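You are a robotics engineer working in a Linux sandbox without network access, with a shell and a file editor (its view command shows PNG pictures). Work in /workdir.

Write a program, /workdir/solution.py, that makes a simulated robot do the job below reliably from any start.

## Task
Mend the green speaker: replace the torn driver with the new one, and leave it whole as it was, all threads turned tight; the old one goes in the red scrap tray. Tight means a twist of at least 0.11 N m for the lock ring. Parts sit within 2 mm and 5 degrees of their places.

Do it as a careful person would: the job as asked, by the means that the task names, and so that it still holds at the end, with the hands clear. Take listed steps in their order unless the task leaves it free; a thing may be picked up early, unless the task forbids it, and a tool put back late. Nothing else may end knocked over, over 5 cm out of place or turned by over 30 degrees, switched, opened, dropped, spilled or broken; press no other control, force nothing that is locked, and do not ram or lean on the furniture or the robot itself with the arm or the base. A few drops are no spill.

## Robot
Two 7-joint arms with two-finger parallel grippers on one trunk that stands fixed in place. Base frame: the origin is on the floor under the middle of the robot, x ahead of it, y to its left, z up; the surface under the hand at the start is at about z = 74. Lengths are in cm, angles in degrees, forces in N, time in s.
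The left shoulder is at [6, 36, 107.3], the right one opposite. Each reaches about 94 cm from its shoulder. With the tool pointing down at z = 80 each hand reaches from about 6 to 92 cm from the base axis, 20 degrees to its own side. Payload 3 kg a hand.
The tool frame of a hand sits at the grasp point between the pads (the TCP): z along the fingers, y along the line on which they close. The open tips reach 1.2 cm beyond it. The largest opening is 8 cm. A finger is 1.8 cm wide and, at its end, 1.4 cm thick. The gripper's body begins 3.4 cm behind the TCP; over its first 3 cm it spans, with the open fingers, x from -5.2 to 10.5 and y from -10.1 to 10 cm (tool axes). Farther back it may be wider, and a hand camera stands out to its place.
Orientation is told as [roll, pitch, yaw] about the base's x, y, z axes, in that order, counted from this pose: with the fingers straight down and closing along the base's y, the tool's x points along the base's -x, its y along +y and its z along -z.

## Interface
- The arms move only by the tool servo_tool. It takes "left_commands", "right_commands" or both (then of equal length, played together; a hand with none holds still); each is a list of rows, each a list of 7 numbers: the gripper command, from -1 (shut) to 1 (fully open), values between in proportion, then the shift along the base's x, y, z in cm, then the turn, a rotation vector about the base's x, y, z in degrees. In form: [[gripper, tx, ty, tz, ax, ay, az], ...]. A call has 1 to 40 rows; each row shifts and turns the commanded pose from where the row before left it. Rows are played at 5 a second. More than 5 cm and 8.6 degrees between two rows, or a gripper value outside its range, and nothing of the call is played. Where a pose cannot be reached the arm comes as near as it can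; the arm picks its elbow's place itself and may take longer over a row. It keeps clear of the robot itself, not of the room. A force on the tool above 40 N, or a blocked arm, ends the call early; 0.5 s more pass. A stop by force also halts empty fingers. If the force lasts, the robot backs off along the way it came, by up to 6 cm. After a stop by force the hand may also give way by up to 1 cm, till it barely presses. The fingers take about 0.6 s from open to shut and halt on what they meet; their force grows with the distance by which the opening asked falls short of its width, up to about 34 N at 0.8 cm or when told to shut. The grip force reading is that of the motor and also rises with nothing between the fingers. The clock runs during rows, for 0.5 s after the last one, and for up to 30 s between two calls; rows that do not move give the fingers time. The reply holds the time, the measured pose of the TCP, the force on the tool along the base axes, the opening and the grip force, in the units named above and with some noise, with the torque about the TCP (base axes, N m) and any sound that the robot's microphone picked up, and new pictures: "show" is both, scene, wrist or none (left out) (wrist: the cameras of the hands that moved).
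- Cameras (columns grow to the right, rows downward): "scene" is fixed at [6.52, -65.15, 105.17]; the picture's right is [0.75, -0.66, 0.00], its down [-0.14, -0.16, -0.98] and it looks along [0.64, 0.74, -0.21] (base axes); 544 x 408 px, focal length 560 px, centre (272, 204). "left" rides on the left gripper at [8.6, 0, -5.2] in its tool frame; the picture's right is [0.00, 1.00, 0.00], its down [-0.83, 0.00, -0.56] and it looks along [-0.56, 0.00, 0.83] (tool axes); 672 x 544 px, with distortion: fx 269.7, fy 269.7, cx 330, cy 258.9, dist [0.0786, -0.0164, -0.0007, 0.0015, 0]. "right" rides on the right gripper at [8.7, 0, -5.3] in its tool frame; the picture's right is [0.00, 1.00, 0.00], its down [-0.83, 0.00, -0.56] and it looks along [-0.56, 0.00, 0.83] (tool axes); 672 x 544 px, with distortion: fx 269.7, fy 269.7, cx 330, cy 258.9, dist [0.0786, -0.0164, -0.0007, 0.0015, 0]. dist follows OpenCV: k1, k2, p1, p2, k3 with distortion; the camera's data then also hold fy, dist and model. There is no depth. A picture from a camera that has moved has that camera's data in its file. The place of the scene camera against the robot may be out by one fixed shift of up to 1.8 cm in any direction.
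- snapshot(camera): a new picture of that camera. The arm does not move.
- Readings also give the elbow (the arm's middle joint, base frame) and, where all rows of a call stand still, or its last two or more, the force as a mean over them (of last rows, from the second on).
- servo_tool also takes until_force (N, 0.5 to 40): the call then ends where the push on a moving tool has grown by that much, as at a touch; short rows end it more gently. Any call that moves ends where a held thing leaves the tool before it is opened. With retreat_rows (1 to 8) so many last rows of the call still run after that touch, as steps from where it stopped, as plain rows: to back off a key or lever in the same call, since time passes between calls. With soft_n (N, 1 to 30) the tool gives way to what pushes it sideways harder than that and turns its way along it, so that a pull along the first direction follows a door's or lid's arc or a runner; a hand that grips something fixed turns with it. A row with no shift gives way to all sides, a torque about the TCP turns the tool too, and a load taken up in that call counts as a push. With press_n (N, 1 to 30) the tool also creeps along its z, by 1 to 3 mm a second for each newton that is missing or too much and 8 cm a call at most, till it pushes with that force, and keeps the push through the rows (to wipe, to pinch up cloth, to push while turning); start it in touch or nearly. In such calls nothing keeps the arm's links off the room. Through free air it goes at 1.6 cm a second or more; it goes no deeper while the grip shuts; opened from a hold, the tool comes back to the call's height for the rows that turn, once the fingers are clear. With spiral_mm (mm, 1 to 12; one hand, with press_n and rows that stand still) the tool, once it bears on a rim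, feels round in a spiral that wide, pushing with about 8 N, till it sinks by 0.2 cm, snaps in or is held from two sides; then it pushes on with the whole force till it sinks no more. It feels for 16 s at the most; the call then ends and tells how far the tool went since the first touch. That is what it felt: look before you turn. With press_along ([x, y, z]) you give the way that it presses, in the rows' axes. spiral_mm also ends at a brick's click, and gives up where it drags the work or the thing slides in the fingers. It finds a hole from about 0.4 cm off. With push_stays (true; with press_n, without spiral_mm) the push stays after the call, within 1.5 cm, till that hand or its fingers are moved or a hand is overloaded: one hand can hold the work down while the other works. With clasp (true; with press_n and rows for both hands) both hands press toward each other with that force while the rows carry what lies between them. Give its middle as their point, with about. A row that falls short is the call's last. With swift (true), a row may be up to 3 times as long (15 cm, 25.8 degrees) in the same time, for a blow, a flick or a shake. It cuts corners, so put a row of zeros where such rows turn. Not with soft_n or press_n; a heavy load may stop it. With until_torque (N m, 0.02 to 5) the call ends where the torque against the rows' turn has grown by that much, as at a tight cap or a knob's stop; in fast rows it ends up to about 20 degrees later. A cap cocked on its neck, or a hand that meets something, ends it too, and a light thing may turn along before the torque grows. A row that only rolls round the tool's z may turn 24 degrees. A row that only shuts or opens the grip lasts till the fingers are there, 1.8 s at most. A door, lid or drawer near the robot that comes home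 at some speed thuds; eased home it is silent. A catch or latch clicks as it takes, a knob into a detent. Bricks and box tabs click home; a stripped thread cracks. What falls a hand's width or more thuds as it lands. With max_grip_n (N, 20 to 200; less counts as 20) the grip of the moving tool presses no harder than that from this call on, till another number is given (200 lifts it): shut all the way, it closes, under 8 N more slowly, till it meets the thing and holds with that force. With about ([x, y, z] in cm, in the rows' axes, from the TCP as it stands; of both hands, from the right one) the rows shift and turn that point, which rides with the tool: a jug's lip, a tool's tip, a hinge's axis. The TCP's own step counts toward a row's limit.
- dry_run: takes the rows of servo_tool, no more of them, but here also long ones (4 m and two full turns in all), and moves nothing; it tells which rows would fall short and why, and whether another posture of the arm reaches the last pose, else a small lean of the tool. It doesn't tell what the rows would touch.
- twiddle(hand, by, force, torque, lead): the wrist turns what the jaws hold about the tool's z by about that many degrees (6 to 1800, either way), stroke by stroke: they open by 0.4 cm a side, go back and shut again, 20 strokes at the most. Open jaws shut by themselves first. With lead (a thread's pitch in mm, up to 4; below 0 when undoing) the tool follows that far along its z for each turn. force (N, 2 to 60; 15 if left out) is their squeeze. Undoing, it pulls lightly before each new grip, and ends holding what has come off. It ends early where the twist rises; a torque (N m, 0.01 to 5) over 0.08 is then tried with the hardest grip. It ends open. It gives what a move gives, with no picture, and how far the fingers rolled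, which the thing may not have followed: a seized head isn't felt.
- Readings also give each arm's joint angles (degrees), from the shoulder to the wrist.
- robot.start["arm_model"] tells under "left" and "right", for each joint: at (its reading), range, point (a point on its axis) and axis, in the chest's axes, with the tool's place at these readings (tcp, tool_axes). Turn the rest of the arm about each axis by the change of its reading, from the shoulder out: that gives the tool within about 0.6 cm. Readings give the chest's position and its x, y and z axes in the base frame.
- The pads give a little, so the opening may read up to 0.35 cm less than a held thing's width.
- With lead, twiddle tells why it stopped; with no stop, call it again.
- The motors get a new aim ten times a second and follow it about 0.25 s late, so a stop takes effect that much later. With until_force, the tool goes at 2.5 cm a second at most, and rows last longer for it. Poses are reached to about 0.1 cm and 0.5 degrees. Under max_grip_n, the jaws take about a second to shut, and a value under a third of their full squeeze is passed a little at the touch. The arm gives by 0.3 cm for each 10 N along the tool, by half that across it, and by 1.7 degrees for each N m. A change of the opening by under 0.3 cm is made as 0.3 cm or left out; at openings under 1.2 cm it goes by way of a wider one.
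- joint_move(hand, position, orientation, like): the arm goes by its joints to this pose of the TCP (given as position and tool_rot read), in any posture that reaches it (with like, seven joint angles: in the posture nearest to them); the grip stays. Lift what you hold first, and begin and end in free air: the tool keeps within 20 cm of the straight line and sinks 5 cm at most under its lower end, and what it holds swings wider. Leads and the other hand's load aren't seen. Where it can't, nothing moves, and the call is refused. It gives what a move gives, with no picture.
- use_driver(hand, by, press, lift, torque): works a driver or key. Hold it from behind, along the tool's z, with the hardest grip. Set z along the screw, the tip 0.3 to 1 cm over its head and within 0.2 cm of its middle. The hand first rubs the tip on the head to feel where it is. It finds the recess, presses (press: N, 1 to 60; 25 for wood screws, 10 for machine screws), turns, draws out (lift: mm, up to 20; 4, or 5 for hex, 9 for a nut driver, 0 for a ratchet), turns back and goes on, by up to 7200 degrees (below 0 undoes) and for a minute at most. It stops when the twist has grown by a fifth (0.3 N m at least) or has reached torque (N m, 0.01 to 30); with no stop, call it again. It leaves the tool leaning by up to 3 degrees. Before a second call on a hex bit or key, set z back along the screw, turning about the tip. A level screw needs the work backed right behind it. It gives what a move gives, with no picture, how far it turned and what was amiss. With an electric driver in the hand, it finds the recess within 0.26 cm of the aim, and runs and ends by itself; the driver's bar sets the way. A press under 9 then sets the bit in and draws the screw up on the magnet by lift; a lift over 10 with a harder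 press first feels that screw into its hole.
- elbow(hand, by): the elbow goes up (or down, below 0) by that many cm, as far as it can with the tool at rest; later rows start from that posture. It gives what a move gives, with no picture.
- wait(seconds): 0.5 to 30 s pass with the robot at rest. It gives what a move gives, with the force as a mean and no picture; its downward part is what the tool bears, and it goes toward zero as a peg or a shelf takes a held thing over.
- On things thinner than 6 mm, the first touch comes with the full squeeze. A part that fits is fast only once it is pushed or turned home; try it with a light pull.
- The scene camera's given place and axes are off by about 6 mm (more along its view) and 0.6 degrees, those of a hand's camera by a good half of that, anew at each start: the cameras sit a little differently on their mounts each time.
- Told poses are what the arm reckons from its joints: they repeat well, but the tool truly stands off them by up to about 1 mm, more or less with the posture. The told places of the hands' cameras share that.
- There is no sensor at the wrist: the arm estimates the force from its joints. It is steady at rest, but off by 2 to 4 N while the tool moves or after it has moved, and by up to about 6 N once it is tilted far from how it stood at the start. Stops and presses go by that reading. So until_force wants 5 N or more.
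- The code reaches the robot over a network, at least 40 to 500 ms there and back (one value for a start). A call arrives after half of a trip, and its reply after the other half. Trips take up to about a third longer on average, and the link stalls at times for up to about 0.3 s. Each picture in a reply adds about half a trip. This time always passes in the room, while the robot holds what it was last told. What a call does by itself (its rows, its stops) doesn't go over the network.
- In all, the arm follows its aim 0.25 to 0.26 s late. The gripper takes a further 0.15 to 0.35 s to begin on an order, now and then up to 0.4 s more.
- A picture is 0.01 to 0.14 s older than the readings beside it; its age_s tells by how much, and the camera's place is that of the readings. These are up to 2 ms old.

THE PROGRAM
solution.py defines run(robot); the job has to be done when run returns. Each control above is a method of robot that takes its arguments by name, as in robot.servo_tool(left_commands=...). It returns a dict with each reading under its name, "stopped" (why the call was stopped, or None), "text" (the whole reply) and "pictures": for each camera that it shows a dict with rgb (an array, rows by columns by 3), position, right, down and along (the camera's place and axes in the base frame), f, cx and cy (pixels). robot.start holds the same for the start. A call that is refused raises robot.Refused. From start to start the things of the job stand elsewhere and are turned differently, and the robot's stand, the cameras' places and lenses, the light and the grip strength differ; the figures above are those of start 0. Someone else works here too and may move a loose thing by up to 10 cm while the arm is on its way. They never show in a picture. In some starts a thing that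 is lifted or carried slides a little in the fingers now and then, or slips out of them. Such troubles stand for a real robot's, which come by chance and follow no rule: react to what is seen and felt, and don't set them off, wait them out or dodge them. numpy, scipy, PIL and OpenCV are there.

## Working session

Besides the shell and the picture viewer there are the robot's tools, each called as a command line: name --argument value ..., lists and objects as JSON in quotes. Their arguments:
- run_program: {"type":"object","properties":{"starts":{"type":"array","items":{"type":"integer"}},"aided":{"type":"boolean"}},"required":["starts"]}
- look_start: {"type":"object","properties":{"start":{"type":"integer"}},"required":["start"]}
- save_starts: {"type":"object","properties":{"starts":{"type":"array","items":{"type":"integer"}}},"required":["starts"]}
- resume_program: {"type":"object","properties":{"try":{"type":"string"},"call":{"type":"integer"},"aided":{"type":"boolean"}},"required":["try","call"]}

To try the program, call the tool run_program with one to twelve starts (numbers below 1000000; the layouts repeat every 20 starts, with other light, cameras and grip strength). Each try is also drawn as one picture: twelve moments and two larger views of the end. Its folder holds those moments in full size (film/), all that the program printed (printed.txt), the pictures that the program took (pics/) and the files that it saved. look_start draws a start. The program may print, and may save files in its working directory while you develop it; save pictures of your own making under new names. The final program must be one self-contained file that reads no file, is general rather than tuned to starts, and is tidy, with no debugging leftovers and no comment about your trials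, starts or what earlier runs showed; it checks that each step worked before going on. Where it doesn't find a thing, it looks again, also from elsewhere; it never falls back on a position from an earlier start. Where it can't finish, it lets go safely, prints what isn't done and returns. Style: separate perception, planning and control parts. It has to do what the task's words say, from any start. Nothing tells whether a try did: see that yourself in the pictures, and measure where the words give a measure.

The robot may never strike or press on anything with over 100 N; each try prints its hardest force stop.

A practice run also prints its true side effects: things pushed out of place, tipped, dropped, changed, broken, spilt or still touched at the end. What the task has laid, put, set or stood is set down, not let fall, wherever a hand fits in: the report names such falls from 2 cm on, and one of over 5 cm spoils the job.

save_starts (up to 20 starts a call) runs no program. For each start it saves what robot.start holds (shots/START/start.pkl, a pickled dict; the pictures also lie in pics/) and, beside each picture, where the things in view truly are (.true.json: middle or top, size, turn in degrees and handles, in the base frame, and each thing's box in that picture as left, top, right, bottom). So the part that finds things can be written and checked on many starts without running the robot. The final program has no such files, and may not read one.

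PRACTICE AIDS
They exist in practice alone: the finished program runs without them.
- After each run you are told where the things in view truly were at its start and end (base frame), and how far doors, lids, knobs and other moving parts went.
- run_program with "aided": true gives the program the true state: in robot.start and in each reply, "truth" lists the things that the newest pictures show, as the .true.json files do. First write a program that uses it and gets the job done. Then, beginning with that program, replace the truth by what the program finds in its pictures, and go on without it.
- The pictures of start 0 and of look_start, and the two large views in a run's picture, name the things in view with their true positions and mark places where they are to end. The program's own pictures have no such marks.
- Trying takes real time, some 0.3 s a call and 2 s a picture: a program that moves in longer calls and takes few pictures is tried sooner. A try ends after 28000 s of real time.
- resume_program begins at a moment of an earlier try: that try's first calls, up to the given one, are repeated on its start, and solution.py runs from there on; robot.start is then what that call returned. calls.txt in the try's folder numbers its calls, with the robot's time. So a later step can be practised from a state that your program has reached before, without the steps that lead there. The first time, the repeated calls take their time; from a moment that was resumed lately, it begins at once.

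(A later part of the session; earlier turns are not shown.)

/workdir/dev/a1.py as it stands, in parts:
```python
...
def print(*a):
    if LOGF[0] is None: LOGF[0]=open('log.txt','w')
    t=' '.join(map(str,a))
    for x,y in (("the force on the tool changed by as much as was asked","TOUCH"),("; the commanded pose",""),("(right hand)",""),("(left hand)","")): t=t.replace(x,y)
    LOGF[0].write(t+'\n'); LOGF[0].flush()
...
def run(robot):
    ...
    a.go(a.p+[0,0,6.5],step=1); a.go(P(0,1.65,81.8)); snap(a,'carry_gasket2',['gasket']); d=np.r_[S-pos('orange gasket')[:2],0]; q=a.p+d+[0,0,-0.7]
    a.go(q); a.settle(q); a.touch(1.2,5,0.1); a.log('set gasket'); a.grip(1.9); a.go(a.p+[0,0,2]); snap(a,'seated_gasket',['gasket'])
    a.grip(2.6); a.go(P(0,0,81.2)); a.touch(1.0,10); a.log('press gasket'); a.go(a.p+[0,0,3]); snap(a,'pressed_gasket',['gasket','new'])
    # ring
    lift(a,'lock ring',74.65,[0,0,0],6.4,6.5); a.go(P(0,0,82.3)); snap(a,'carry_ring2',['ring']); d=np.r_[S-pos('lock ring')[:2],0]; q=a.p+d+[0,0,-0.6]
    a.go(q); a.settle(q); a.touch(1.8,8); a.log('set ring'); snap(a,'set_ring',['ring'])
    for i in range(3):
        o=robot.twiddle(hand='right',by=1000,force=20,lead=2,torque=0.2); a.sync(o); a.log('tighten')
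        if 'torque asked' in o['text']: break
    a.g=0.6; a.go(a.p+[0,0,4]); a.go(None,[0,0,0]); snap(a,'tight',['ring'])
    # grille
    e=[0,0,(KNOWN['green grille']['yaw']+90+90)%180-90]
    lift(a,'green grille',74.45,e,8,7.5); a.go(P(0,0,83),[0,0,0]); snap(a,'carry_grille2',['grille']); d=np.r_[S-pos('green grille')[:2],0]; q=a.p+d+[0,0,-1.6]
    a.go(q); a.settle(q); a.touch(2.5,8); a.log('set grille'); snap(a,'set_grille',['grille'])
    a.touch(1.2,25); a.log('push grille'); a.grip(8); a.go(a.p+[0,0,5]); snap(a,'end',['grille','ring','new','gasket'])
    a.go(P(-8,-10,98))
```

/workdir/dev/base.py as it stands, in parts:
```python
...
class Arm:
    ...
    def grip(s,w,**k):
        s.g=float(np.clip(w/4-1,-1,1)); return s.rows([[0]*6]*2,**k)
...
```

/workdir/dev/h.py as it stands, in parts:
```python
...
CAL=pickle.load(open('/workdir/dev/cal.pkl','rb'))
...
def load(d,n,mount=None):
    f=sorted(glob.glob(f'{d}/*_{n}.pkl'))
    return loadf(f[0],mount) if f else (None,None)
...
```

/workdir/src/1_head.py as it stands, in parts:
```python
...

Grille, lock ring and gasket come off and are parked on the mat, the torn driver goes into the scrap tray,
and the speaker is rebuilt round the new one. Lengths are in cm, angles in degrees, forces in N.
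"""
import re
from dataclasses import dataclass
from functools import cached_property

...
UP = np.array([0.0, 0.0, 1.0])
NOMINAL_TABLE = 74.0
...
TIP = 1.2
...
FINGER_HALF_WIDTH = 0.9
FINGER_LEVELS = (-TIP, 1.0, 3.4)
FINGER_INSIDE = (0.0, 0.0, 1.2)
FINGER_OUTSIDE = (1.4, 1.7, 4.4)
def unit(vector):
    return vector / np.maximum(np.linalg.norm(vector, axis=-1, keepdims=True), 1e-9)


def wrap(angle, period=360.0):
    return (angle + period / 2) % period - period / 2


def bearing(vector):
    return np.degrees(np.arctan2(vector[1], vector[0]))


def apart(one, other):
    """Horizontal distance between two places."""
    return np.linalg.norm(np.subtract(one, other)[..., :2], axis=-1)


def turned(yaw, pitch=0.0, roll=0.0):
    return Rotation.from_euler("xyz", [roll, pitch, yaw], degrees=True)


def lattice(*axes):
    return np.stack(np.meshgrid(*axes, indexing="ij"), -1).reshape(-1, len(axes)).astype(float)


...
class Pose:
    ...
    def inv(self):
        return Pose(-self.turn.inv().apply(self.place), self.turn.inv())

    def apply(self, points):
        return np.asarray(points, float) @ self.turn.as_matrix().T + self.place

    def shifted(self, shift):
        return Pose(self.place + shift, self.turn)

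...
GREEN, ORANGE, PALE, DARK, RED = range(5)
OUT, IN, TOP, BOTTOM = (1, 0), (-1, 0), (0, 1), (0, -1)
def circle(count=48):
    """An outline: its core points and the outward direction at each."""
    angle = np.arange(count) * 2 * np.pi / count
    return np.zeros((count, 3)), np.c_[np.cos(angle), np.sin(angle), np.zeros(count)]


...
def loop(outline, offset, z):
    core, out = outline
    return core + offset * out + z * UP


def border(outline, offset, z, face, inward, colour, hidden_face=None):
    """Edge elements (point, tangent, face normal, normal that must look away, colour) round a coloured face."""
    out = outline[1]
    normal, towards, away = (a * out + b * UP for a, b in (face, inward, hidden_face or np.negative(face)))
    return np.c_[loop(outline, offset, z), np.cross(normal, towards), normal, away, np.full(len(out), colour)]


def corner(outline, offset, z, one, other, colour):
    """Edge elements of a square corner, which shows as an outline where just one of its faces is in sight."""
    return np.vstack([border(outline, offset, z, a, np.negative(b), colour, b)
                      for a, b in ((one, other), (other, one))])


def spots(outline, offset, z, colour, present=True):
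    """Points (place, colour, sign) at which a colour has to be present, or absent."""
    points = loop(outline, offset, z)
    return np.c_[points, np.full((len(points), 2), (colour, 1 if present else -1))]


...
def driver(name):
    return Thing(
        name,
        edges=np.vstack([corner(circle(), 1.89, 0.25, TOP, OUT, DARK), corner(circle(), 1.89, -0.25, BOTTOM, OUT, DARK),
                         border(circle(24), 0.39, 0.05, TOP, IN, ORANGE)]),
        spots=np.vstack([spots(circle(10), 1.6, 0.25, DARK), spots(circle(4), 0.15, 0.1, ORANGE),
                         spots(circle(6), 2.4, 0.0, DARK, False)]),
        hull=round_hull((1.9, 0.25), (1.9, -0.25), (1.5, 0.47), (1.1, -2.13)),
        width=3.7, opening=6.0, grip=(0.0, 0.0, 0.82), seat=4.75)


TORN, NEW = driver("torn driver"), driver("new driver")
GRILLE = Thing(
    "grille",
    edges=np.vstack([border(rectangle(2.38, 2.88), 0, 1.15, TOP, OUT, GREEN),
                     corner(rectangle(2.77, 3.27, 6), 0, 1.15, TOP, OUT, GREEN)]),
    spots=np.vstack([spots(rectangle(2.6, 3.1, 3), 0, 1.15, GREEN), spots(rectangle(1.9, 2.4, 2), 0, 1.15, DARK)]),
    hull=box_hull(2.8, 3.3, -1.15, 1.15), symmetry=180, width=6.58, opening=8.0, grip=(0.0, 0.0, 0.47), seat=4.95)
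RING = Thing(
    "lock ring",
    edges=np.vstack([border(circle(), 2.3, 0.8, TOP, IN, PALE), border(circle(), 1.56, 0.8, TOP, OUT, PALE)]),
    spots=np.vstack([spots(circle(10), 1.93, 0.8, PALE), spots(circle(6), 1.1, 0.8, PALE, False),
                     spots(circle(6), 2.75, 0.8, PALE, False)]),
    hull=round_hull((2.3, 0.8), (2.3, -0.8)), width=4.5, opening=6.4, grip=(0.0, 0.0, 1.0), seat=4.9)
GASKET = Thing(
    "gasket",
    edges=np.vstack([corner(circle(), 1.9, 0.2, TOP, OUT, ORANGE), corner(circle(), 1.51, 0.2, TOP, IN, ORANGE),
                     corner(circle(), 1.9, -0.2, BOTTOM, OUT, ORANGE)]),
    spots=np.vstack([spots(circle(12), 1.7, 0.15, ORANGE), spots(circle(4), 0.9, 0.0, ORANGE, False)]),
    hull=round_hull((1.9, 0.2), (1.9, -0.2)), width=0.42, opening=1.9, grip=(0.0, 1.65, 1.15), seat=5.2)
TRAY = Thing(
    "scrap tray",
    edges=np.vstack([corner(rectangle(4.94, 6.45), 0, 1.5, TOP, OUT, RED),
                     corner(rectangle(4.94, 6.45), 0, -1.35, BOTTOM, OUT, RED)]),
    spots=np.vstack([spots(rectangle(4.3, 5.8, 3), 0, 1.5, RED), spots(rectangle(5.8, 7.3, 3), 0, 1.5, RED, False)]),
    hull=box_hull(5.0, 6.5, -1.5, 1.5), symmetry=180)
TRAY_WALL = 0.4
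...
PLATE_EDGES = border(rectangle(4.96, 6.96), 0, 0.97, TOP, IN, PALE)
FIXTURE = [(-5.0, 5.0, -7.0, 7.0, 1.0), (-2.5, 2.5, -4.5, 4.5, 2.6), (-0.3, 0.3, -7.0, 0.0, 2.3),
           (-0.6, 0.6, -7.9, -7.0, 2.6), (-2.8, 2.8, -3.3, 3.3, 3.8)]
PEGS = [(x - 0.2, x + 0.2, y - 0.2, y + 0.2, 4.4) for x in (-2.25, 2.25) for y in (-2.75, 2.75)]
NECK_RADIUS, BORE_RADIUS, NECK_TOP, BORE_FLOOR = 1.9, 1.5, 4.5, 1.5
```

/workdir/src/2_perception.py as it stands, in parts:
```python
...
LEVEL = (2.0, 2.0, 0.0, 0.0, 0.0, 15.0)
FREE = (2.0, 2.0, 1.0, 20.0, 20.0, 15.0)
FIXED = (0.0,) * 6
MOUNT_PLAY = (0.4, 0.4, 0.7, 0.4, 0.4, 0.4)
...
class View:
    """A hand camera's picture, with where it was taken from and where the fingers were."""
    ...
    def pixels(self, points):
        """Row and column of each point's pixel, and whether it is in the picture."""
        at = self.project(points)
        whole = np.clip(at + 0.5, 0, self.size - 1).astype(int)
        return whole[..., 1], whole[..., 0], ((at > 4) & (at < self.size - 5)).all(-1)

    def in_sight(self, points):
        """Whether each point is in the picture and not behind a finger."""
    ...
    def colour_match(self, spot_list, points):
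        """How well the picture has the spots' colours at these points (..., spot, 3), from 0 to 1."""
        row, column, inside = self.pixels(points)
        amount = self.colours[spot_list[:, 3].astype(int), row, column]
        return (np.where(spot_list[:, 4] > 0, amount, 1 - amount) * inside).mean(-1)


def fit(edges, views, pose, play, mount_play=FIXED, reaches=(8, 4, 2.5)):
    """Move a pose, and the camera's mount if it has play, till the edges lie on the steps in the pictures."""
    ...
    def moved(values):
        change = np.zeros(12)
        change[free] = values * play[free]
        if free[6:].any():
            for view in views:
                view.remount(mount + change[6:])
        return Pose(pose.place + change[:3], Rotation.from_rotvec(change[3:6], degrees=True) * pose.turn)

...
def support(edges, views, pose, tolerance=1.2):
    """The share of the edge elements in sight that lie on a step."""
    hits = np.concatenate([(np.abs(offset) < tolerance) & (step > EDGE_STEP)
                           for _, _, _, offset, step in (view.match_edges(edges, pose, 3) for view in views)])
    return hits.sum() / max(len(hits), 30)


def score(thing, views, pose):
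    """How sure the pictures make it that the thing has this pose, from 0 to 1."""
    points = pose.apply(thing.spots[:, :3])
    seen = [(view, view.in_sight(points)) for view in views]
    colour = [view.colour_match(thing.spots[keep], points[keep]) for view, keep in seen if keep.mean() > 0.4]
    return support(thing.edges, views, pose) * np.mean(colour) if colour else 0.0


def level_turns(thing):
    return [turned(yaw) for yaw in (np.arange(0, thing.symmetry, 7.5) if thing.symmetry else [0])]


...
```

View /workdir/view/a.png

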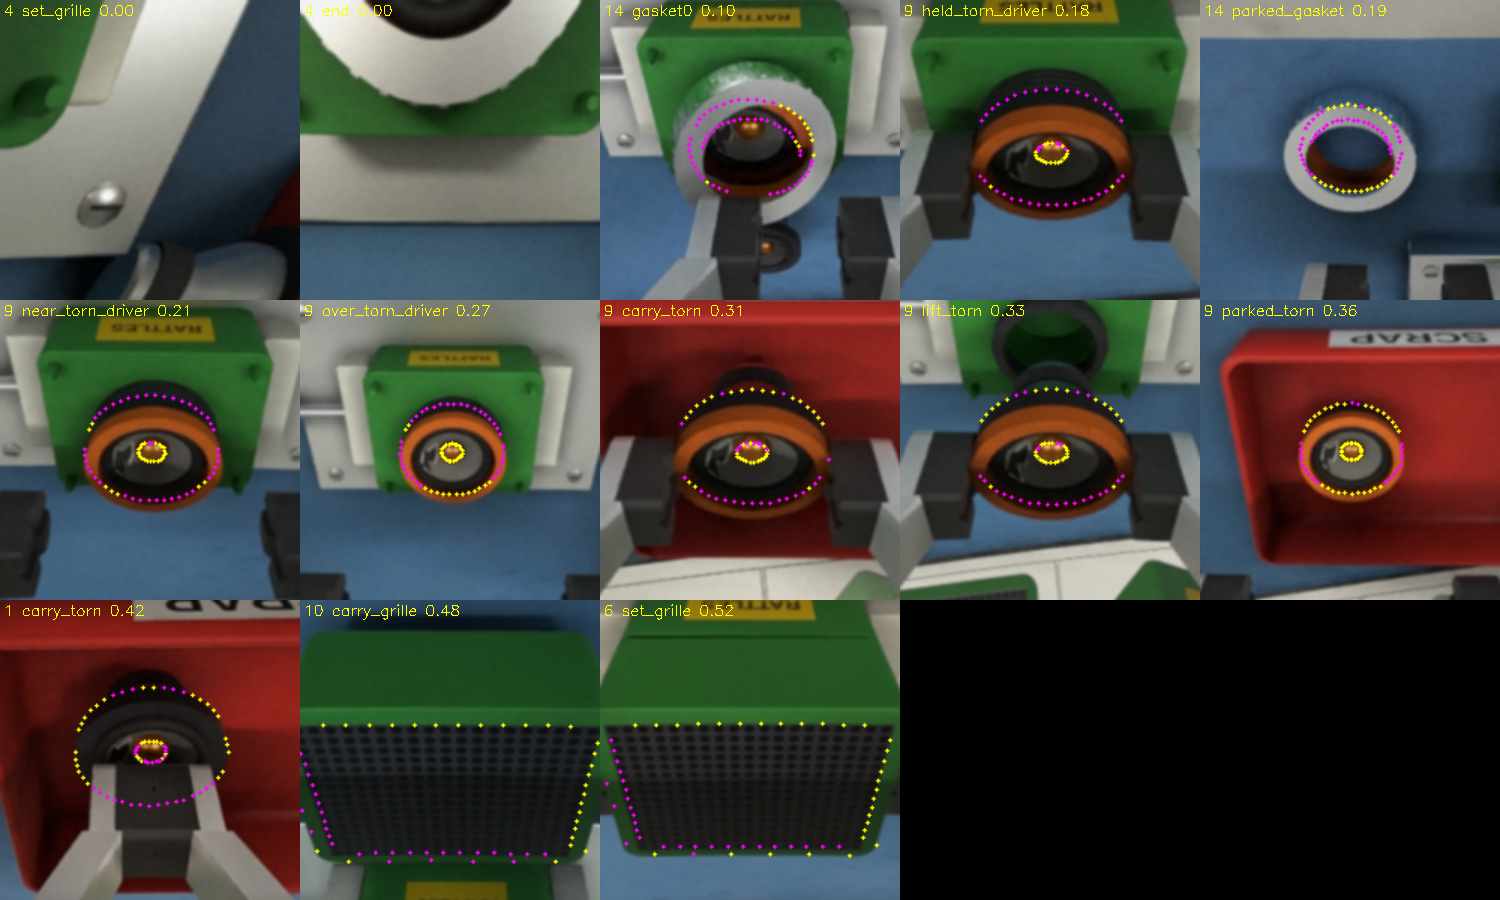

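```bash
cd /workdir && cat > dev/t5.py <<'E'
exec(open('dev/h.py').read())
def st(n,r):
    r=np.array(r); print(n,len(r),'med',np.round(np.median(r,0),3).tolist(),'sd',np.round(1.48*np.median(abs(r-np.median(r,0)),0),3).tolist(),'max',np.round(abs(r).max(0),2).tolist())
for names,th in ((['held_ring0'],RING),(['held_grille0'],GRILLE),(['held_torn_driver'],TORN),(['ring0','ring180'],RING),(['gasket0'],GASKET),(['seated_new'],NEW),(['tight'],RING),(['end'],GRILLE)):
  for play in ((.5,.5,.5,10,10,5),(.5,.5,.03,1,1,5)):
    r=[]
    for d in D:
        V=[load(d,n)[0] for n in names]
        if V[0] is None or V[0].side=='left': continue
        x,S=CAL[d]; p0=Pose(x[:3]+[0,0,th.seat-6.1],turned(x[3]))
        p=fit(th.edges,V,p0,play); s=score(th,V,p)
        if s>0.4: r.append([*(p.place-p0.place),*(p.turn*p0.turn.inv()).as_rotvec(degrees=True)[:2],s])
    st(str(names)+str(play[2]),r)
for th,names in ((TORN,['over_torn_driver','near_torn_driver','parked_torn','empty']),(NEW,['over_new_driver','near_new_driver','seated_new','ov0','cal0','cal1'])):
    for n in names:
        r=[]
        for d in D:
            v,T=load(d,n)
            if v is None or th not in T or v.side=='left': continue
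            p=fit(th.edges,[v],T[th][0],LEVEL)
            if score(th,[v],p)<0.45: continue
            def b(rad,z):
                R,C,_=v.pixels(p.apply(loop(circle(32),rad,z))); return v.rgb[R,C].mean(1)
            r.append(np.percentile(b(0.85,0.15),60)/np.median(b(1.68,0.25)))
        print(th.name,n,np.sort(r))
for d in D:
    for n in ('ov0','ov1'):
        o=pickle.load(open(glob.glob(d+f'/*_{n}.pkl')[0],'rb')); T={t['name']:t for t in o['truth']}
        if 'leaflet' in T and 'new driver' in T:
            L=T['leaflet']; a=np.radians(L['yaw']+90); q=np.array(L['centre'])-T['new driver']['centre']; print(d[9:],'foot gap %.1f'%(q[0]*np.cos(a)+q[1]*np.sin(a)-L['size'][1]/2),end='; '); break
E
python3 dev/t5.py
```

```text
['held_ring0']0.5 14 med [0.016, -0.009, -0.031, 0.116, -0.33, 0.917] sd [0.025, 0.022, 0.04, 0.136, 0.137, 0.041] max [0.07, 0.04, 0.08, 0.26, 0.75, 0.96]
['held_ring0']0.03 14 med [-0.017, -0.01, -0.01, 0.121, -0.246, 0.916] sd [0.024, 0.021, 0.009, 0.133, 0.088, 0.032] max [0.06, 0.04, 0.03, 0.23, 0.68, 0.98]
['held_grille0']0.5 14 med [-0.044, -0.005, 0.0, 0.111, 0.059, 0.963] sd [0.034, 0.026, 0.053, 0.067, 0.124, 0.034] max [0.09, 0.1, 0.09, 0.31, 0.27, 1.0]
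['held_grille0']0.03 14 med [-0.044, -0.005, 0.0, 0.114, 0.063, 0.967] sd [0.022, 0.026, 0.046, 0.097, 0.115, 0.041] max [0.08, 0.1, 0.08, 0.31, 0.27, 1.0]
['held_torn_driver']0.5 5 med [0.05, -0.038, -0.06, 0.286, 0.712, 0.579] sd [0.041, 0.054, 0.055, 0.319, 0.103, 0.036] max [0.11, 0.09, 0.1, 0.61, 0.84, 0.63]
['held_torn_driver']0.03 5 med [-0.062, -0.03, -0.007, 0.086, 0.654, 0.609] sd [0.013, 0.057, 0.008, 0.131, 0.348, 0.0] max [0.07, 0.07, 0.01, 0.4, 0.89, 0.61]
['ring0', 'ring180']0.5 14 med [0.001, -0.002, -0.008, 0.022, -0.142, 0.807] sd [0.013, 0.011, 0.015, 0.065, 0.242, 0.019] max [0.02, 0.02, 0.06, 0.47, 0.6, 0.84]
['ring0', 'ring180']0.03 14 med [0.0, -0.002, -0.007, 0.024, -0.128, 0.807] sd [0.013, 0.011, 0.014, 0.064, 0.242, 0.019] max [0.02, 0.02, 0.06, 0.34, 0.5, 0.84]
['gasket0']0.5 13 med [-0.015, 0.005, -0.004, -0.034, -0.145, 0.939] sd [0.019, 0.015, 0.057, 0.149, 0.279, 0.003] max [0.08, 0.04, 0.07, 0.37, 0.46, 0.96]
['gasket0']0.03 13 med [-0.029, 0.004, -0.001, -0.019, -0.139, 0.941] sd [0.022, 0.017, 0.013, 0.124, 0.183, 0.018] max [0.05, 0.03, 0.02, 0.31, 0.68, 0.96]
['seated_new']0.5 11 med [-0.372, -0.007, 0.158, 0.061, -8.675, 0.667] sd [0.042, 0.022, 0.094, 0.966, 1.425, 0.024] max [0.44, 0.06, 0.24, 3.42, 10.0, 0.81]
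['seated_new']0.03 11 med [-0.045, -0.01, 0.011, -0.047, -0.592, 0.746] sd [0.027, 0.06, 0.012, 0.069, 0.23, 0.006] max [0.15, 0.07, 0.02, 0.38, 1.48, 0.77]
['tight']0.5 11 med [-0.019, -0.003, -0.049, 0.099, -0.229, 0.885] sd [0.025, 0.011, 0.045, 0.22, 0.152, 0.026] max [0.09, 0.03, 0.43, 0.31, 0.46, 0.93]
['tight']0.03 11 med [-0.039, -0.003, -0.007, 0.106, -0.063, 0.885] sd [0.015, 0.011, 0.006, 0.098, 0.18, 0.023] max [0.24, 0.03, 0.07, 0.22, 2.89, 0.93]
['end']0.5 10 med [-0.014, 0.008, 0.029, 0.067, 0.061, 1.0] sd [0.03, 0.01, 0.048, 0.175, 0.107, 0.0] max [0.07, 0.02, 0.29, 0.33, 0.41, 1.0]
['end']0.03 10 med [-0.008, 0.005, 0.019, 0.07, 0.018, 1.0] sd [0.024, 0.011, 0.03, 0.11, 0.175, 0.0] max [0.21, 0.05, 0.04, 0.22, 1.36, 1.0]
torn driver over_torn_driver [2.42 2.43 2.44 2.46 2.46]
torn driver near_torn_driver [2.35 2.4  2.44 2.48 2.55]
torn driver parked_torn [2.33 2.41 2.45 2.58]
torn driver empty [2.12 2.13 2.18 2.2  2.22 2.24 2.27 2.28 2.34 2.35 2.35 2.39]
new driver over_new_driver [0.99 1.17 1.2  1.22 1.22 1.23 1.24 1.24 1.24 1.24 1.25 1.25 1.26]
new driver near_new_driver [1.13 1.19 1.19 1.21 1.24 1.3  1.31 1.31 1.33 1.34 1.34 1.36 1.38]
new driver seated_new [1.16 1.17 1.17 1.17 1.2  1.2  1.21 1.21 1.22 1.24 1.24 1.3 ]
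new driver ov0 [1.04 1.06 1.07 1.08 1.12 1.12 1.13 1.14 1.17 1.2  1.21 1.23 1.3 ]
new driver cal0 [0.95 1.02 1.03 1.04 1.08 1.08 1.08 1.09 1.11 1.15 1.15 1.16 1.18 1.18]
new driver cal1 [0.84 0.91 0.97 1.01 1.07 1.07 1.09 1.09 1.09 1.11 1.11 1.15 1.24]
start1 foot gap 24.4; start2 foot gap 22.8; start3 foot gap 10.6; start4 foot gap 19.8; start10 foot gap 24.7; start11 foot gap 20.2; start12 foot gap 11.1; start13 foot gap 5.1; start14 foot gap 9.0; start5 foot gap 19.5; start6 foot gap 21.1; start7 foot gap 11.9; start8 foot gap 14.0; start9 foot gap 26.1; 
```

```bash
cd /workdir && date && python3 - <<'E'
s=open('src/1_head.py').read()
s=s.replace("import re\nfrom dataclasses import dataclass\n","from dataclasses import dataclass, replace\n")
s=s.replace("""        edges=np.vstack([corner(circle(), 1.89, 0.25, TOP, OUT, DARK), corner(circle(), 1.89, -0.25, BOTTOM, OUT, DARK),
                         border(circle(24), 0.39, 0.05, TOP, IN, ORANGE)]),
""","""        edges=np.vstack([DRIVER_FACE, corner(circle(), 1.89, -0.25, BOTTOM, OUT, DARK)]),
""")
s=s.replace("grip=(0.0, 0.0, 0.82), seat=4.75)","grip=(0.0, 0.0, 0.97), seat=4.75)")
s=s.replace("""TORN, NEW = driver("torn driver"), driver("new driver")
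""","""DRIVER_FACE = np.vstack([corner(circle(), 1.89, 0.25, TOP, OUT, DARK), border(circle(24), 0.39, 0.05, TOP, IN, ORANGE)])
TORN, NEW = driver("torn driver"), driver("new driver")
DRIVERS = (TORN, NEW)
SEATED_DRIVER = replace(NEW, edges=DRIVER_FACE)   # the flange's lower rim does not show against the black neck
""")
open('src/1_head.py','w').write(s)
s=open('src/2_perception.py').read()
s=s[:s.index("def level_turns")]+'''def looks_torn(view, pose):
    """The torn driver's cone is much paler than its flange; the new one's is as dark."""
    cone, flange = (view.rgb[view.pixels(pose.apply(loop(circle(32), radius, z)))[:2]].mean(1)
                    for radius, z in ((0.85, 0.15), (1.68, 0.25)))
    return np.percentile(cone, 60) > 1.7 * np.median(flange)


def hole_is_dark(view, pose):
    """Whether a driver hangs under a held gasket, so that nothing else shows through it."""
    probes = np.vstack([spots(circle(24), radius, 0.0, DARK) for radius in (0.8, 1.0, 1.2)])
    points = pose.apply(probes[:, :3])
    keep = view.in_sight(points) & (view.hand.inv().apply(points)[:, 0] > 0)
    return keep.sum() > 3 and view.colour_match(probes[keep], points[keep]) > 0.7


def level_turns(thing):
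    return [turned(yaw) for yaw in (np.arange(0, thing.symmetry, 7.5) if thing.symmetry else [0])]


def tilted_turns(thing):
    tilts, spins = (range(10, 41, 10), level_turns(thing)[::2]) if thing.symmetry else (range(10, 101, 10), [turned(0)])
    return [turned(way) * turned(0, tilt) * turned(-way) * spin
            for tilt in tilts for spin in spins
            for way in np.linspace(0, 360, round(30 * np.sin(np.radians(tilt))) + 1, endpoint=False)]


def search(thing, views, ground, around, radius, turns, play, step=0.3, count=6):
    """The best poses, each with its score, in which the thing could rest on the ground near a place."""
    span = np.arange(-radius, radius + 1e-6, step)
    places = lattice(span + around[0], span + around[1], [0])
    tops = places + np.outer(ground(places) + 2 * thing.foot, UP)
    hint = np.max([view.colour_match(thing.spots[:1], tops[:, None]) for view in views], 0).reshape(len(span), -1)
    near = cv2.dilate(np.uint8(hint > 0.6), np.ones((2 * int(thing.radius / step) + 1,) * 2, np.uint8))
    places = places[near.ravel() > 0]
    found = []
    for turn in turns:
        hull, points = turn.apply(thing.hull), turn.apply(thing.spots[:, :3])
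        places[:, 2] = (ground(places[:, None] + hull) - hull[:, 2]).max(1)
        likeness = sum(view.colour_match(thing.spots, places[:, None] + points) for view in views)
        found += [(likeness[k], Pose(places[k].copy(), turn)) for k in np.argsort(-likeness)[:300]]
    picked = []
    for _, pose in sorted(found, key=lambda item: -item[0])[:1500]:
        if len(picked) < count and all(apart(pose.place, other.place) > 1.0 or pose.axis @ other.axis < 0.93
                                       for other in picked):
            picked.append(pose)
    fitted = [fit(thing.edges, views, pose, play) for pose in picked]
    return sorted(((score(thing, views, pose), pose) for pose in fitted), key=lambda item: -item[0])


class BareMat:
    """How far each place near the speaker is from anything that does not have the mat's colour."""
    CELL, HALF = 0.25, 35.0

    def __init__(self, view, speaker):
        span = np.arange(-self.HALF, self.HALF, self.CELL)
        places = lattice(span, span, [0]) + speaker.place
        rgb = view.rgb[view.pixels(places)[:2]] + 5
        hue = rgb / rgb.sum(1, keepdims=True)
        seen = view.in_sight(places)
        mat_hue = np.median(hue[seen & (np.abs(apart(places, speaker.place) - 10) < 2)], 0)
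        bare = seen & (np.linalg.norm(hue - mat_hue, axis=1) < 0.06)
        bare = cv2.medianBlur(np.uint8(bare).reshape(len(span), -1), 3)
        self.room = cv2.distanceTransform(bare, cv2.DIST_L2, 5) * self.CELL
        self.corner = speaker.place[:2] - self.HALF

    def __call__(self, points):
        cell = np.clip((points[..., :2] - self.corner) / self.CELL + 0.5, 0, len(self.room) - 1).astype(int)
        return self.room[cell[..., 0], cell[..., 1]]


'''
open('src/2_perception.py','w').write(s)
E
cat > src/3_planning.py <<'E'
# ======================================================================================================
# Planning
# ======================================================================================================

# A stance is a pose of the hand as six numbers: x, y, z, roll, pitch, yaw, with the yaw not wrapped.
WRIST_BACK, WRIST_ASIDE, ARM_SPAN = 20.7, 8.8, 70.0
YAW_RANGE = {"left": (-190.0, 100.0), "right": (-100.0, 190.0)}   # about the bearing from the shoulder
EASY_REACH = 66.0
HAND_BODY = np.vstack([lattice(np.linspace(-3, 3, 5), np.linspace(-10, 10, 15), [3.4]),
                       lattice(np.linspace(-10.5, 5.2, 12), (-2.5, 0, 2.5), [3.4]),
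                       lattice((-10.5, 6.5), (-4, 0, 4), (7, 12))])


def hand_pose(stance):
    return Pose(stance[:3], turned(*stance[:2:-1]))


def finger_points(gap):
    levels = np.linspace(FINGER_LEVELS[0], FINGER_LEVELS[-1], 5)
    inside, outside = (np.interp(levels, FINGER_LEVELS, side) for side in (FINGER_INSIDE, FINGER_OUTSIDE))
    return np.array([(x, sign * (gap / 2 + out), z)
                     for z, near, far in zip(levels, inside, outside) for out in np.linspace(near, far, 4)
                     for x in (-FINGER_HALF_WIDTH, 0, FINGER_HALF_WIDTH) for sign in (1, -1)])


class Ground:
    """A height map of the table with the clamped speaker, if it is known, and the given things."""
    CELL, HALF = 0.1, 45.0

    def __init__(self, centre, speaker=None, poses=()):
        self.corner = centre[:2] - self.HALF
        self.heights = {0.0: np.full((round(2 * self.HALF / self.CELL),) * 2, centre[2], np.float32)}
        if speaker:
            for x0, x1, y0, y1, top in FIXTURE + PEGS:
                self.paint(speaker.apply(lattice((x0, x1), (y0, y1), [top])))
            self.paint(speaker.apply(loop(circle(), NECK_RADIUS, NECK_TOP)))
            self.paint(speaker.apply(loop(circle(), BORE_RADIUS, BORE_FLOOR)), hollow=True)
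        for thing, pose in sorted(poses, key=lambda item: item[0] is not TRAY):
            if thing is TRAY:
                self.paint(pose.apply(thing.hull))
                self.paint(pose.apply(lattice((-1, 1), (-1, 1), [-1]) * (thing.hull.max(0) - TRAY_WALL)), hollow=True)
            else:
                self.paint(pose.apply(thing.hull))

    def paint(self, points, hollow=False):
        """Raise the map to the points' top within their outline, or cut it down to that."""
        heights = self.heights[0.0]
        inside = np.zeros(heights.shape, np.uint8)
        cv2.fillConvexPoly(inside, cv2.convexHull(self.cells(points)[:, ::-1].astype(np.int32)), 1)
        top = points[:, 2].max()
        heights[inside > 0] = top if hollow else np.maximum(heights[inside > 0], top)

    def cells(self, points):
        return np.clip((points[..., :2] - self.corner) / self.CELL + 0.5, 0, 2 * self.HALF / self.CELL - 1).astype(int)

    def __call__(self, points, margin=0.0):
        """The greatest height within the margin of each point."""
        if margin not in self.heights:
            disc = cv2.getStructuringElement(cv2.MORPH_ELLIPSE, (2 * round(margin / self.CELL) + 1,) * 2)
            self.heights[margin] = cv2.dilate(self.heights[0.0], disc)
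        cell = self.cells(points)
        return self.heights[margin][cell[..., 0], cell[..., 1]]

    def headroom(self, points, margin):
        return (points[..., 2] - self(points, margin)).min(-1)

    def rest(self, thing, pose):
        """The pose raised or lowered till the thing rests on the ground."""
        return pose.shifted(-self.headroom(pose.apply(thing.hull), 0.0) * UP)

    def crowding(self, hand, gap):
        """A cost for how near the hand comes to things; infinite if it would touch them."""
        fingers, body = hand.apply(finger_points(gap)), hand.apply(HAND_BODY)
        if self.headroom(fingers, 0.1) < -0.15 or self.headroom(body, 0.5) < 0.3:
            return np.inf
        return (sum(self.headroom(fingers, margin) < -0.15 for margin in (0.3, 0.6))
                + 2 * (self.headroom(body, 1.2) < 0.7))


@dataclass(frozen=True)
class Reach:
    """Where an arm can put its hand."""
    side: str
    shoulder: np.ndarray

    def spans(self, hand):
        outward = (hand.place - self.shoulder) * (1, 1, 0)
        outward = unit(outward - hand.axis * (outward @ hand.axis))
        return np.linalg.norm(hand.place + WRIST_BACK * hand.axis - WRIST_ASIDE * outward - self.shoulder) < ARM_SPAN

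    def yaw_limits(self, place):
        return np.add(YAW_RANGE[self.side], bearing(place - self.shoulder))

    def stance(self, place, pitch, yaw):
        """The stance with this yaw, give or take a full turn, or None if the arm cannot take it."""
        low, high = self.yaw_limits(place)
        stance = np.r_[place, 0.0, pitch, low + (yaw - low) % 360]
        return stance if stance[5] <= high and self.spans(hand_pose(stance)) else None

    def drawn_in(self, place, distance):
        """The place, moved level towards the shoulder till it is no farther than the distance from it."""
        outward = (place - self.shoulder) * (1, 1, 0)
        return place - unit(outward) * max(0.0, np.linalg.norm(outward) - distance)

    def viewpoint(self, target, yaw, height):
        """An upright stance from which the camera sees the target: over it, or higher and short of it if it is far."""
        place = self.drawn_in(target, ARM_SPAN + WRIST_ASIDE - 2)
        short = apart(place, target)
        if short > 2:
            ahead = bearing(target - self.shoulder)
            yaw = ahead + np.clip(wrap(yaw - ahead), -60, 60)
        return np.r_[place + (height + short) * UP, 0.0, 0.0, np.clip(yaw, *self.yaw_limits(place))]


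def awkwardness(stance, square):
    """The cost of a stance: an upright hand that is square to the speaker costs nothing."""
    return abs(stance[4]) / 2 + abs(wrap(stance[5] - square)) / 45


def grasps(part, pose, reach, ground, square):
    """The stances, each with its cost, in which the arm can take the part."""
    level = pose.tilt < 6
    if part.symmetry:
        yaws = bearing(pose.turn.apply([0.0, 1.0, 0.0])) + np.array([-90, 90])
    elif level or part is GASKET:
        yaws = square + np.arange(0, 360, 15)
    else:
        yaws = bearing(pose.axis) + np.array([0, 180])
    for yaw in yaws:
        axis = turned(-yaw).apply(pose.axis)
        slope = 0.0 if level else np.degrees(np.arctan2(axis[0], axis[2]))
        for pitch in range(0, 31, 5) if level else range(-30, 51, 5):
            turn = turned(yaw, pitch)
            closing = turn.apply([0.0, 1.0, 0.0])
            wall = part.grip[1] * unit(closing - pose.axis * (closing @ pose.axis))
            height = part.grip[2] if level or part is GASKET else min(part.grip[2], 0.7)
            stance = reach.stance(pose.place + wall + height * turn.apply(UP), pitch, yaw)
            if stance is not None:
                cost = awkwardness(stance, square) / (1 if level else 5) + abs(pitch - slope) / 20
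                yield cost + ground.crowding(hand_pose(stance), part.opening), stance


def placings(part, hold, goals, reach, ground, square, seating):
    """The stances, each with its cost, that stand the held part upright at one of the goals."""
    upright = -np.degrees(np.arctan2(hold.axis[0], hold.axis[2]))
    pitches = [upright] + [pitch for pitch in range(-30, 51, 10) if not seating and 5 < abs(pitch - upright) < 45]
    for rank, goal in enumerate(goals):
        for pitch in pitches:
            own_yaw = (turned(0, pitch) * hold.turn).as_euler("xyz", degrees=True)[2]
            for yaw in [goal.yaw - own_yaw] if part.symmetry and seating else square + np.arange(0, 360, 15):
                turn = turned(yaw, pitch)
                pose = Pose(goal.place, turn * hold.turn)
                pose = pose if seating else ground.rest(part, pose)
                stance = reach.stance(pose.place - turn.apply(hold.place), pitch, yaw)
                if stance is not None and pose.place[2] < goal.place[2] + 1.0:
                    cost = rank / 4 + awkwardness(stance, square) + abs(pitch - upright)
                    yield cost + ground.crowding(hand_pose(stance), release_gap(part)), stance


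def release_gap(part):
    return min(part.width + 1.4, part.opening)


def cheapest(options):
    """The (cost, stance) of least finite cost, or None."""
    return min((option for option in options if np.isfinite(option[0])), key=lambda option: option[0], default=None)


def parking_places(part, speaker, bare, ground, reach, count=4):
    """Poses on the bare mat, best first: near the speaker, with room for the fingers and within easy reach."""
    span = np.arange(-26.0, 26.1)
    places = lattice(span, span, [part.foot]) + speaker.place
    fingers = finger_points(part.opening)
    outline = speaker.turn.apply(np.vstack([part.hull, fingers[fingers[:, 2] < 1] + part.grip]))
    room = bare(places[:, None] + outline).min(1)
    headroom = ground.headroom(places[:, None] + speaker.turn.apply(HAND_BODY + part.grip), 1.2)
    cost = apart(places, speaker.place) - 2.5 * np.minimum(room, 3.0) + 10 * (headroom < 0.7)
    cost += 0.5 * np.maximum(apart(places, reach.shoulder) - EASY_REACH + 4, 0)
    cost[(room < 0.7) | (apart(places, reach.shoulder) > ARM_SPAN + 6)] = np.inf
    chosen = []
    while len(chosen) < count and np.isfinite(cost.min()):
        chosen.append(Pose(places[cost.argmin()], speaker.turn))
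        cost[apart(places, chosen[-1].place) < 4] = np.inf
    return chosen


def tray_places(tray):
    """Poses for a driver on the tray's floor, the middle first."""
    floor = TRAY_WALL - TRAY.foot + TORN.foot
    return [tray * Pose(np.array([x, y, floor]), turned(0))
            for x, y in ((0, 0), (0, -2), (0, 2), (-1.5, -2), (-1.5, 2), (1.5, -2), (1.5, 2))]


def route(start, goal, hub, ground, points):
    """Stances from start to goal, high enough for the hand's points; large turns are made over the hub."""
    stops = [start, goal]
    swing = abs(goal[5] - start[5])
    if swing > 100 or abs(goal[4] - start[4]) > 6 or (swing > 20 and abs(goal[4]) > 6):
        level = max(start[2], goal[2])
        stops[1:1] = [np.r_[hub[:2], level, start[3:]], np.r_[hub[:2], level, goal[3:]]]
    way = np.vstack([np.linspace(a, b, 2 + int(np.abs((b - a) * (2, 2, 0, 0.3, 0.3, 0.3)).max()))
                     for a, b in zip(stops, stops[1:])])
    safe = max(stance[2] - ground.headroom(hand_pose(stance).apply(points), 1.2) for stance in way) + 0.9
    return [np.r_[stop[:2], max(stop[2], safe), stop[3:]] for stop in stops] + [goal]


E
cat > src/4_control.py <<'E'
# ======================================================================================================
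# Control
# ======================================================================================================

REST = {"left": np.array([40.0, 48.0, 108.0, 0.0, 0.0, 0.0]), "right": np.array([40.0, -44.0, 106.0, 0.0, 0.0, 0.0])}
FULL_GAP = 8.0
STILL = [0.0] * 6
SURE, LIKELY = 0.55, 0.4   # scores
TIGHT = 0.25   # N m, well over the 0.11 that is asked for
TRIES = 7


class Mishap(Exception):
    """A step went wrong in a way that another try may mend."""


class Unfinished(Exception):
    """The job cannot go on."""


class Arm:
    """One arm with its gripper and camera."""

    def __init__(self, robot, side):
        self.robot, self.side = robot, side
        shoulder = np.array(robot.start["chest position"]) + (6.0, 36.0 if side == "left" else -36.0, 0.0)
        self.reach = Reach(side, shoulder)
        self.mount = np.zeros(6)
        self.command = 1.0
        self.read(robot.start)

    def read(self, reply):
        self.reply = reply
        self.gap = reply[f"{self.side}_grip_width"]
        self.stance = np.r_[reply[f"{self.side}_position"], reply[f"{self.side}_tool_rot"]].astype(float)
        wrist = reply[f"{self.side}_joint angles"][6] * (1 if self.side == "left" else -1)
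        wound = bearing(self.stance[:3] - self.reach.shoulder) + wrist
        self.stance[5] = wound + wrap(self.stance[5] - wound)

    @property
    def pose(self):
        return hand_pose(self.stance)

    @property
    def height(self):
        return self.stance[2]

    def heard(self, sound):
        return sound in self.reply["text"]

    def play(self, rows, **options):
        """Play rows of shifts and turns; True if they were stopped."""
        for first in range(0, len(rows), 40):
            commands = [[self.command, *map(float, row)] for row in rows[first:first + 40]]
            self.read(self.robot.servo_tool(**{f"{self.side}_commands": commands}, **options))
            if self.reply["stopped"]:
                return True
        return False

    def move(self, goal, step=3.0, **options):
        change = goal - self.stance
        if np.linalg.norm(change[:3]) < 0.1 and np.abs(change[3:]).max() < 0.7:
            return
        count = int(np.ceil(max(np.linalg.norm(change[:3]) / step, np.abs(change[3:]).sum() / 8)))
        turns = [hand_pose(stance).turn for stance in np.linspace(self.stance, goal, count + 1)]
        rows = [[*change[:3] / count, *(b * a.inv()).as_rotvec(degrees=True)] for a, b in zip(turns, turns[1:])]
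        if self.play(rows + [STILL], **options):
            raise Mishap(self.reply["stopped"])
        if np.linalg.norm((goal - self.stance)[:3]) > 0.8:
            raise Mishap("the arm fell short of its goal")

    def lift(self, height, step=3.0, **options):
        self.move(raised(self.stance, height), step, **options)

    def lower_to(self, goal):
        self.move(goal, 0.5, until_force=12)

    def settle(self, goal):
        """Trim away what a free move has left between the hand and its goal."""
        for _ in range(4):
            shift = (goal - self.stance)[:3]
            turn = (hand_pose(goal).turn * self.pose.turn.inv()).as_rotvec(degrees=True)
            if apart(shift, 0) < 0.035 and abs(shift[2]) < 0.07 and np.linalg.norm(turn) < 0.5:
                return
            if np.linalg.norm(shift) > 1 or np.linalg.norm(turn) > 5 or self.play([[*shift, *turn], STILL]):
                raise Mishap("the hand does not settle")

    def feel_down(self, lowest, force):
        """Go down slowly till the force grows by so much; True if it did."""
        count = int(np.ceil((self.height - lowest) / 0.1))
        return count > 0 and self.play([[0, 0, (lowest - self.height) / count, 0, 0, 0]] * count, until_force=force)

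    def touch(self, expected, force=6, beyond=0.6):
        """Feel down to about an expected height; a stop well above it is tried again, as the force reading drifts."""
        for _ in range(2):
            if not self.feel_down(expected - beyond, force) or self.height < expected + 0.3:
                break

    def fingers(self, gap):
        command = min(2 * gap / FULL_GAP - 1, 1.0)
        if command != self.command:
            self.command = command
            self.play([STILL] * 2)

    def holds(self, part):
        return self.command == -1 and -0.3 < self.gap - part.width < 0.35

    def twiddle(self, **options):
        self.read(self.robot.twiddle(hand=self.side, force=20, **options))
        self.command = None

    def look(self):
        picture = self.robot.snapshot(camera=self.side)["pictures"][self.side]
        return View(picture, self.mount, self.pose, self.gap)


def raised(stance, height):
    return stance + (0, 0, height, 0, 0, 0)


class Bench:
    """The two arms and what is known of the things: moves the hands round them and keeps track of them."""

    def __init__(self, robot):
        self.arms = {side: Arm(robot, side) for side in ("right", "left")}
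        self.arm = self.arms["right"]
        self.calibrated = set()
        self.speaker = None
        self.poses = {}
        self.load = self.hold = None   # the part in the hand, and its pose in the hand's frame
        self.bare = None

    # ---- what is known

    @property
    def square(self):
        return self.speaker.yaw

    def ground(self, *without):
        poses = [(thing, pose) for thing, pose in self.poses.items() if thing not in (*without, self.load)]
        return Ground(self.speaker.place, self.speaker, poses)

    def seat(self, part):
        return self.speaker.shifted(part.seat * UP)

    def on_axis(self, part, pose):
        """Whether the part lies level on its seat or a little over it."""
        seat = self.seat(part)
        return (apart(pose.place, seat.place) < 0.35 and -0.3 < pose.place[2] - seat.place[2] < 0.75 and pose.tilt < 8
                and (not part.symmetry or abs(wrap(pose.yaw - seat.yaw, part.symmetry)) < 5))

    def seated(self, part, pose):
        off = pose.place - self.seat(part).place
        return self.on_axis(part, pose) and apart(off, 0) < 0.15 and abs(off[2]) < 0.14 and pose.tilt < 3

    def on_mat(self, part, pose):
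        return pose.tilt < 6 and abs(pose.place[2] - part.foot - self.speaker.place[2]) < 0.3

    def in_tray(self, pose):
        return (np.abs(self.poses[TRAY].inv().apply(pose.place)[:2]) < TRAY.hull.max(0)[:2] - 1).all()

    # ---- moving

    def travel(self, goal):
        arm = self.arm
        points = np.vstack([HAND_BODY, finger_points(arm.gap)] + ([self.hold.apply(self.load.hull)] if self.load else []))
        hub = arm.reach.drawn_in(self.speaker.place, EASY_REACH)
        *stops, goal = route(arm.stance, goal, hub, self.ground(), points)
        for stop in stops:
            arm.move(stop)
        arm.lower_to(goal)

    def use(self, side):
        """Work on with this arm, the other out of its way."""
        arm = self.arms[side]
        if arm is not self.arm:
            self.withdraw()
            arm.read(self.arm.reply)
            self.arm = arm
            arm.move(arm.reach.viewpoint(self.speaker.place, self.square, 24))
        if side not in self.calibrated:
            self.calibrate(PLATE_EDGES, self.speaker, FIXED, ((0, 0, 13), (0, 20, 16), (-90, 0, 13)))

    def withdraw(self):
        self.travel(self.arm.reach.viewpoint(self.arm.reach.drawn_in(self.speaker.place, EASY_REACH), 0, 24))
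        self.arm.move(REST[self.arm.side])

    # ---- looking

    def look_at(self, target, yaw=0.0, height=6.5):
        self.travel(self.arm.reach.viewpoint(target, self.square + yaw, height))
        return self.arm.look()

    def calibrate(self, edges, pose, play, stations):
        """Find how the camera sits on the hand from pictures of one target; stations are (yaw, pitch, height)."""
        arm, views = self.arm, []
        for yaw, pitch, height in stations:
            stance = arm.reach.viewpoint(pose.place, self.square + yaw, height)
            stance[4] = pitch
            if pitch:
                stance[:3] = arm.reach.drawn_in(stance[:3], EASY_REACH)
            self.travel(stance)
            views.append(arm.look())
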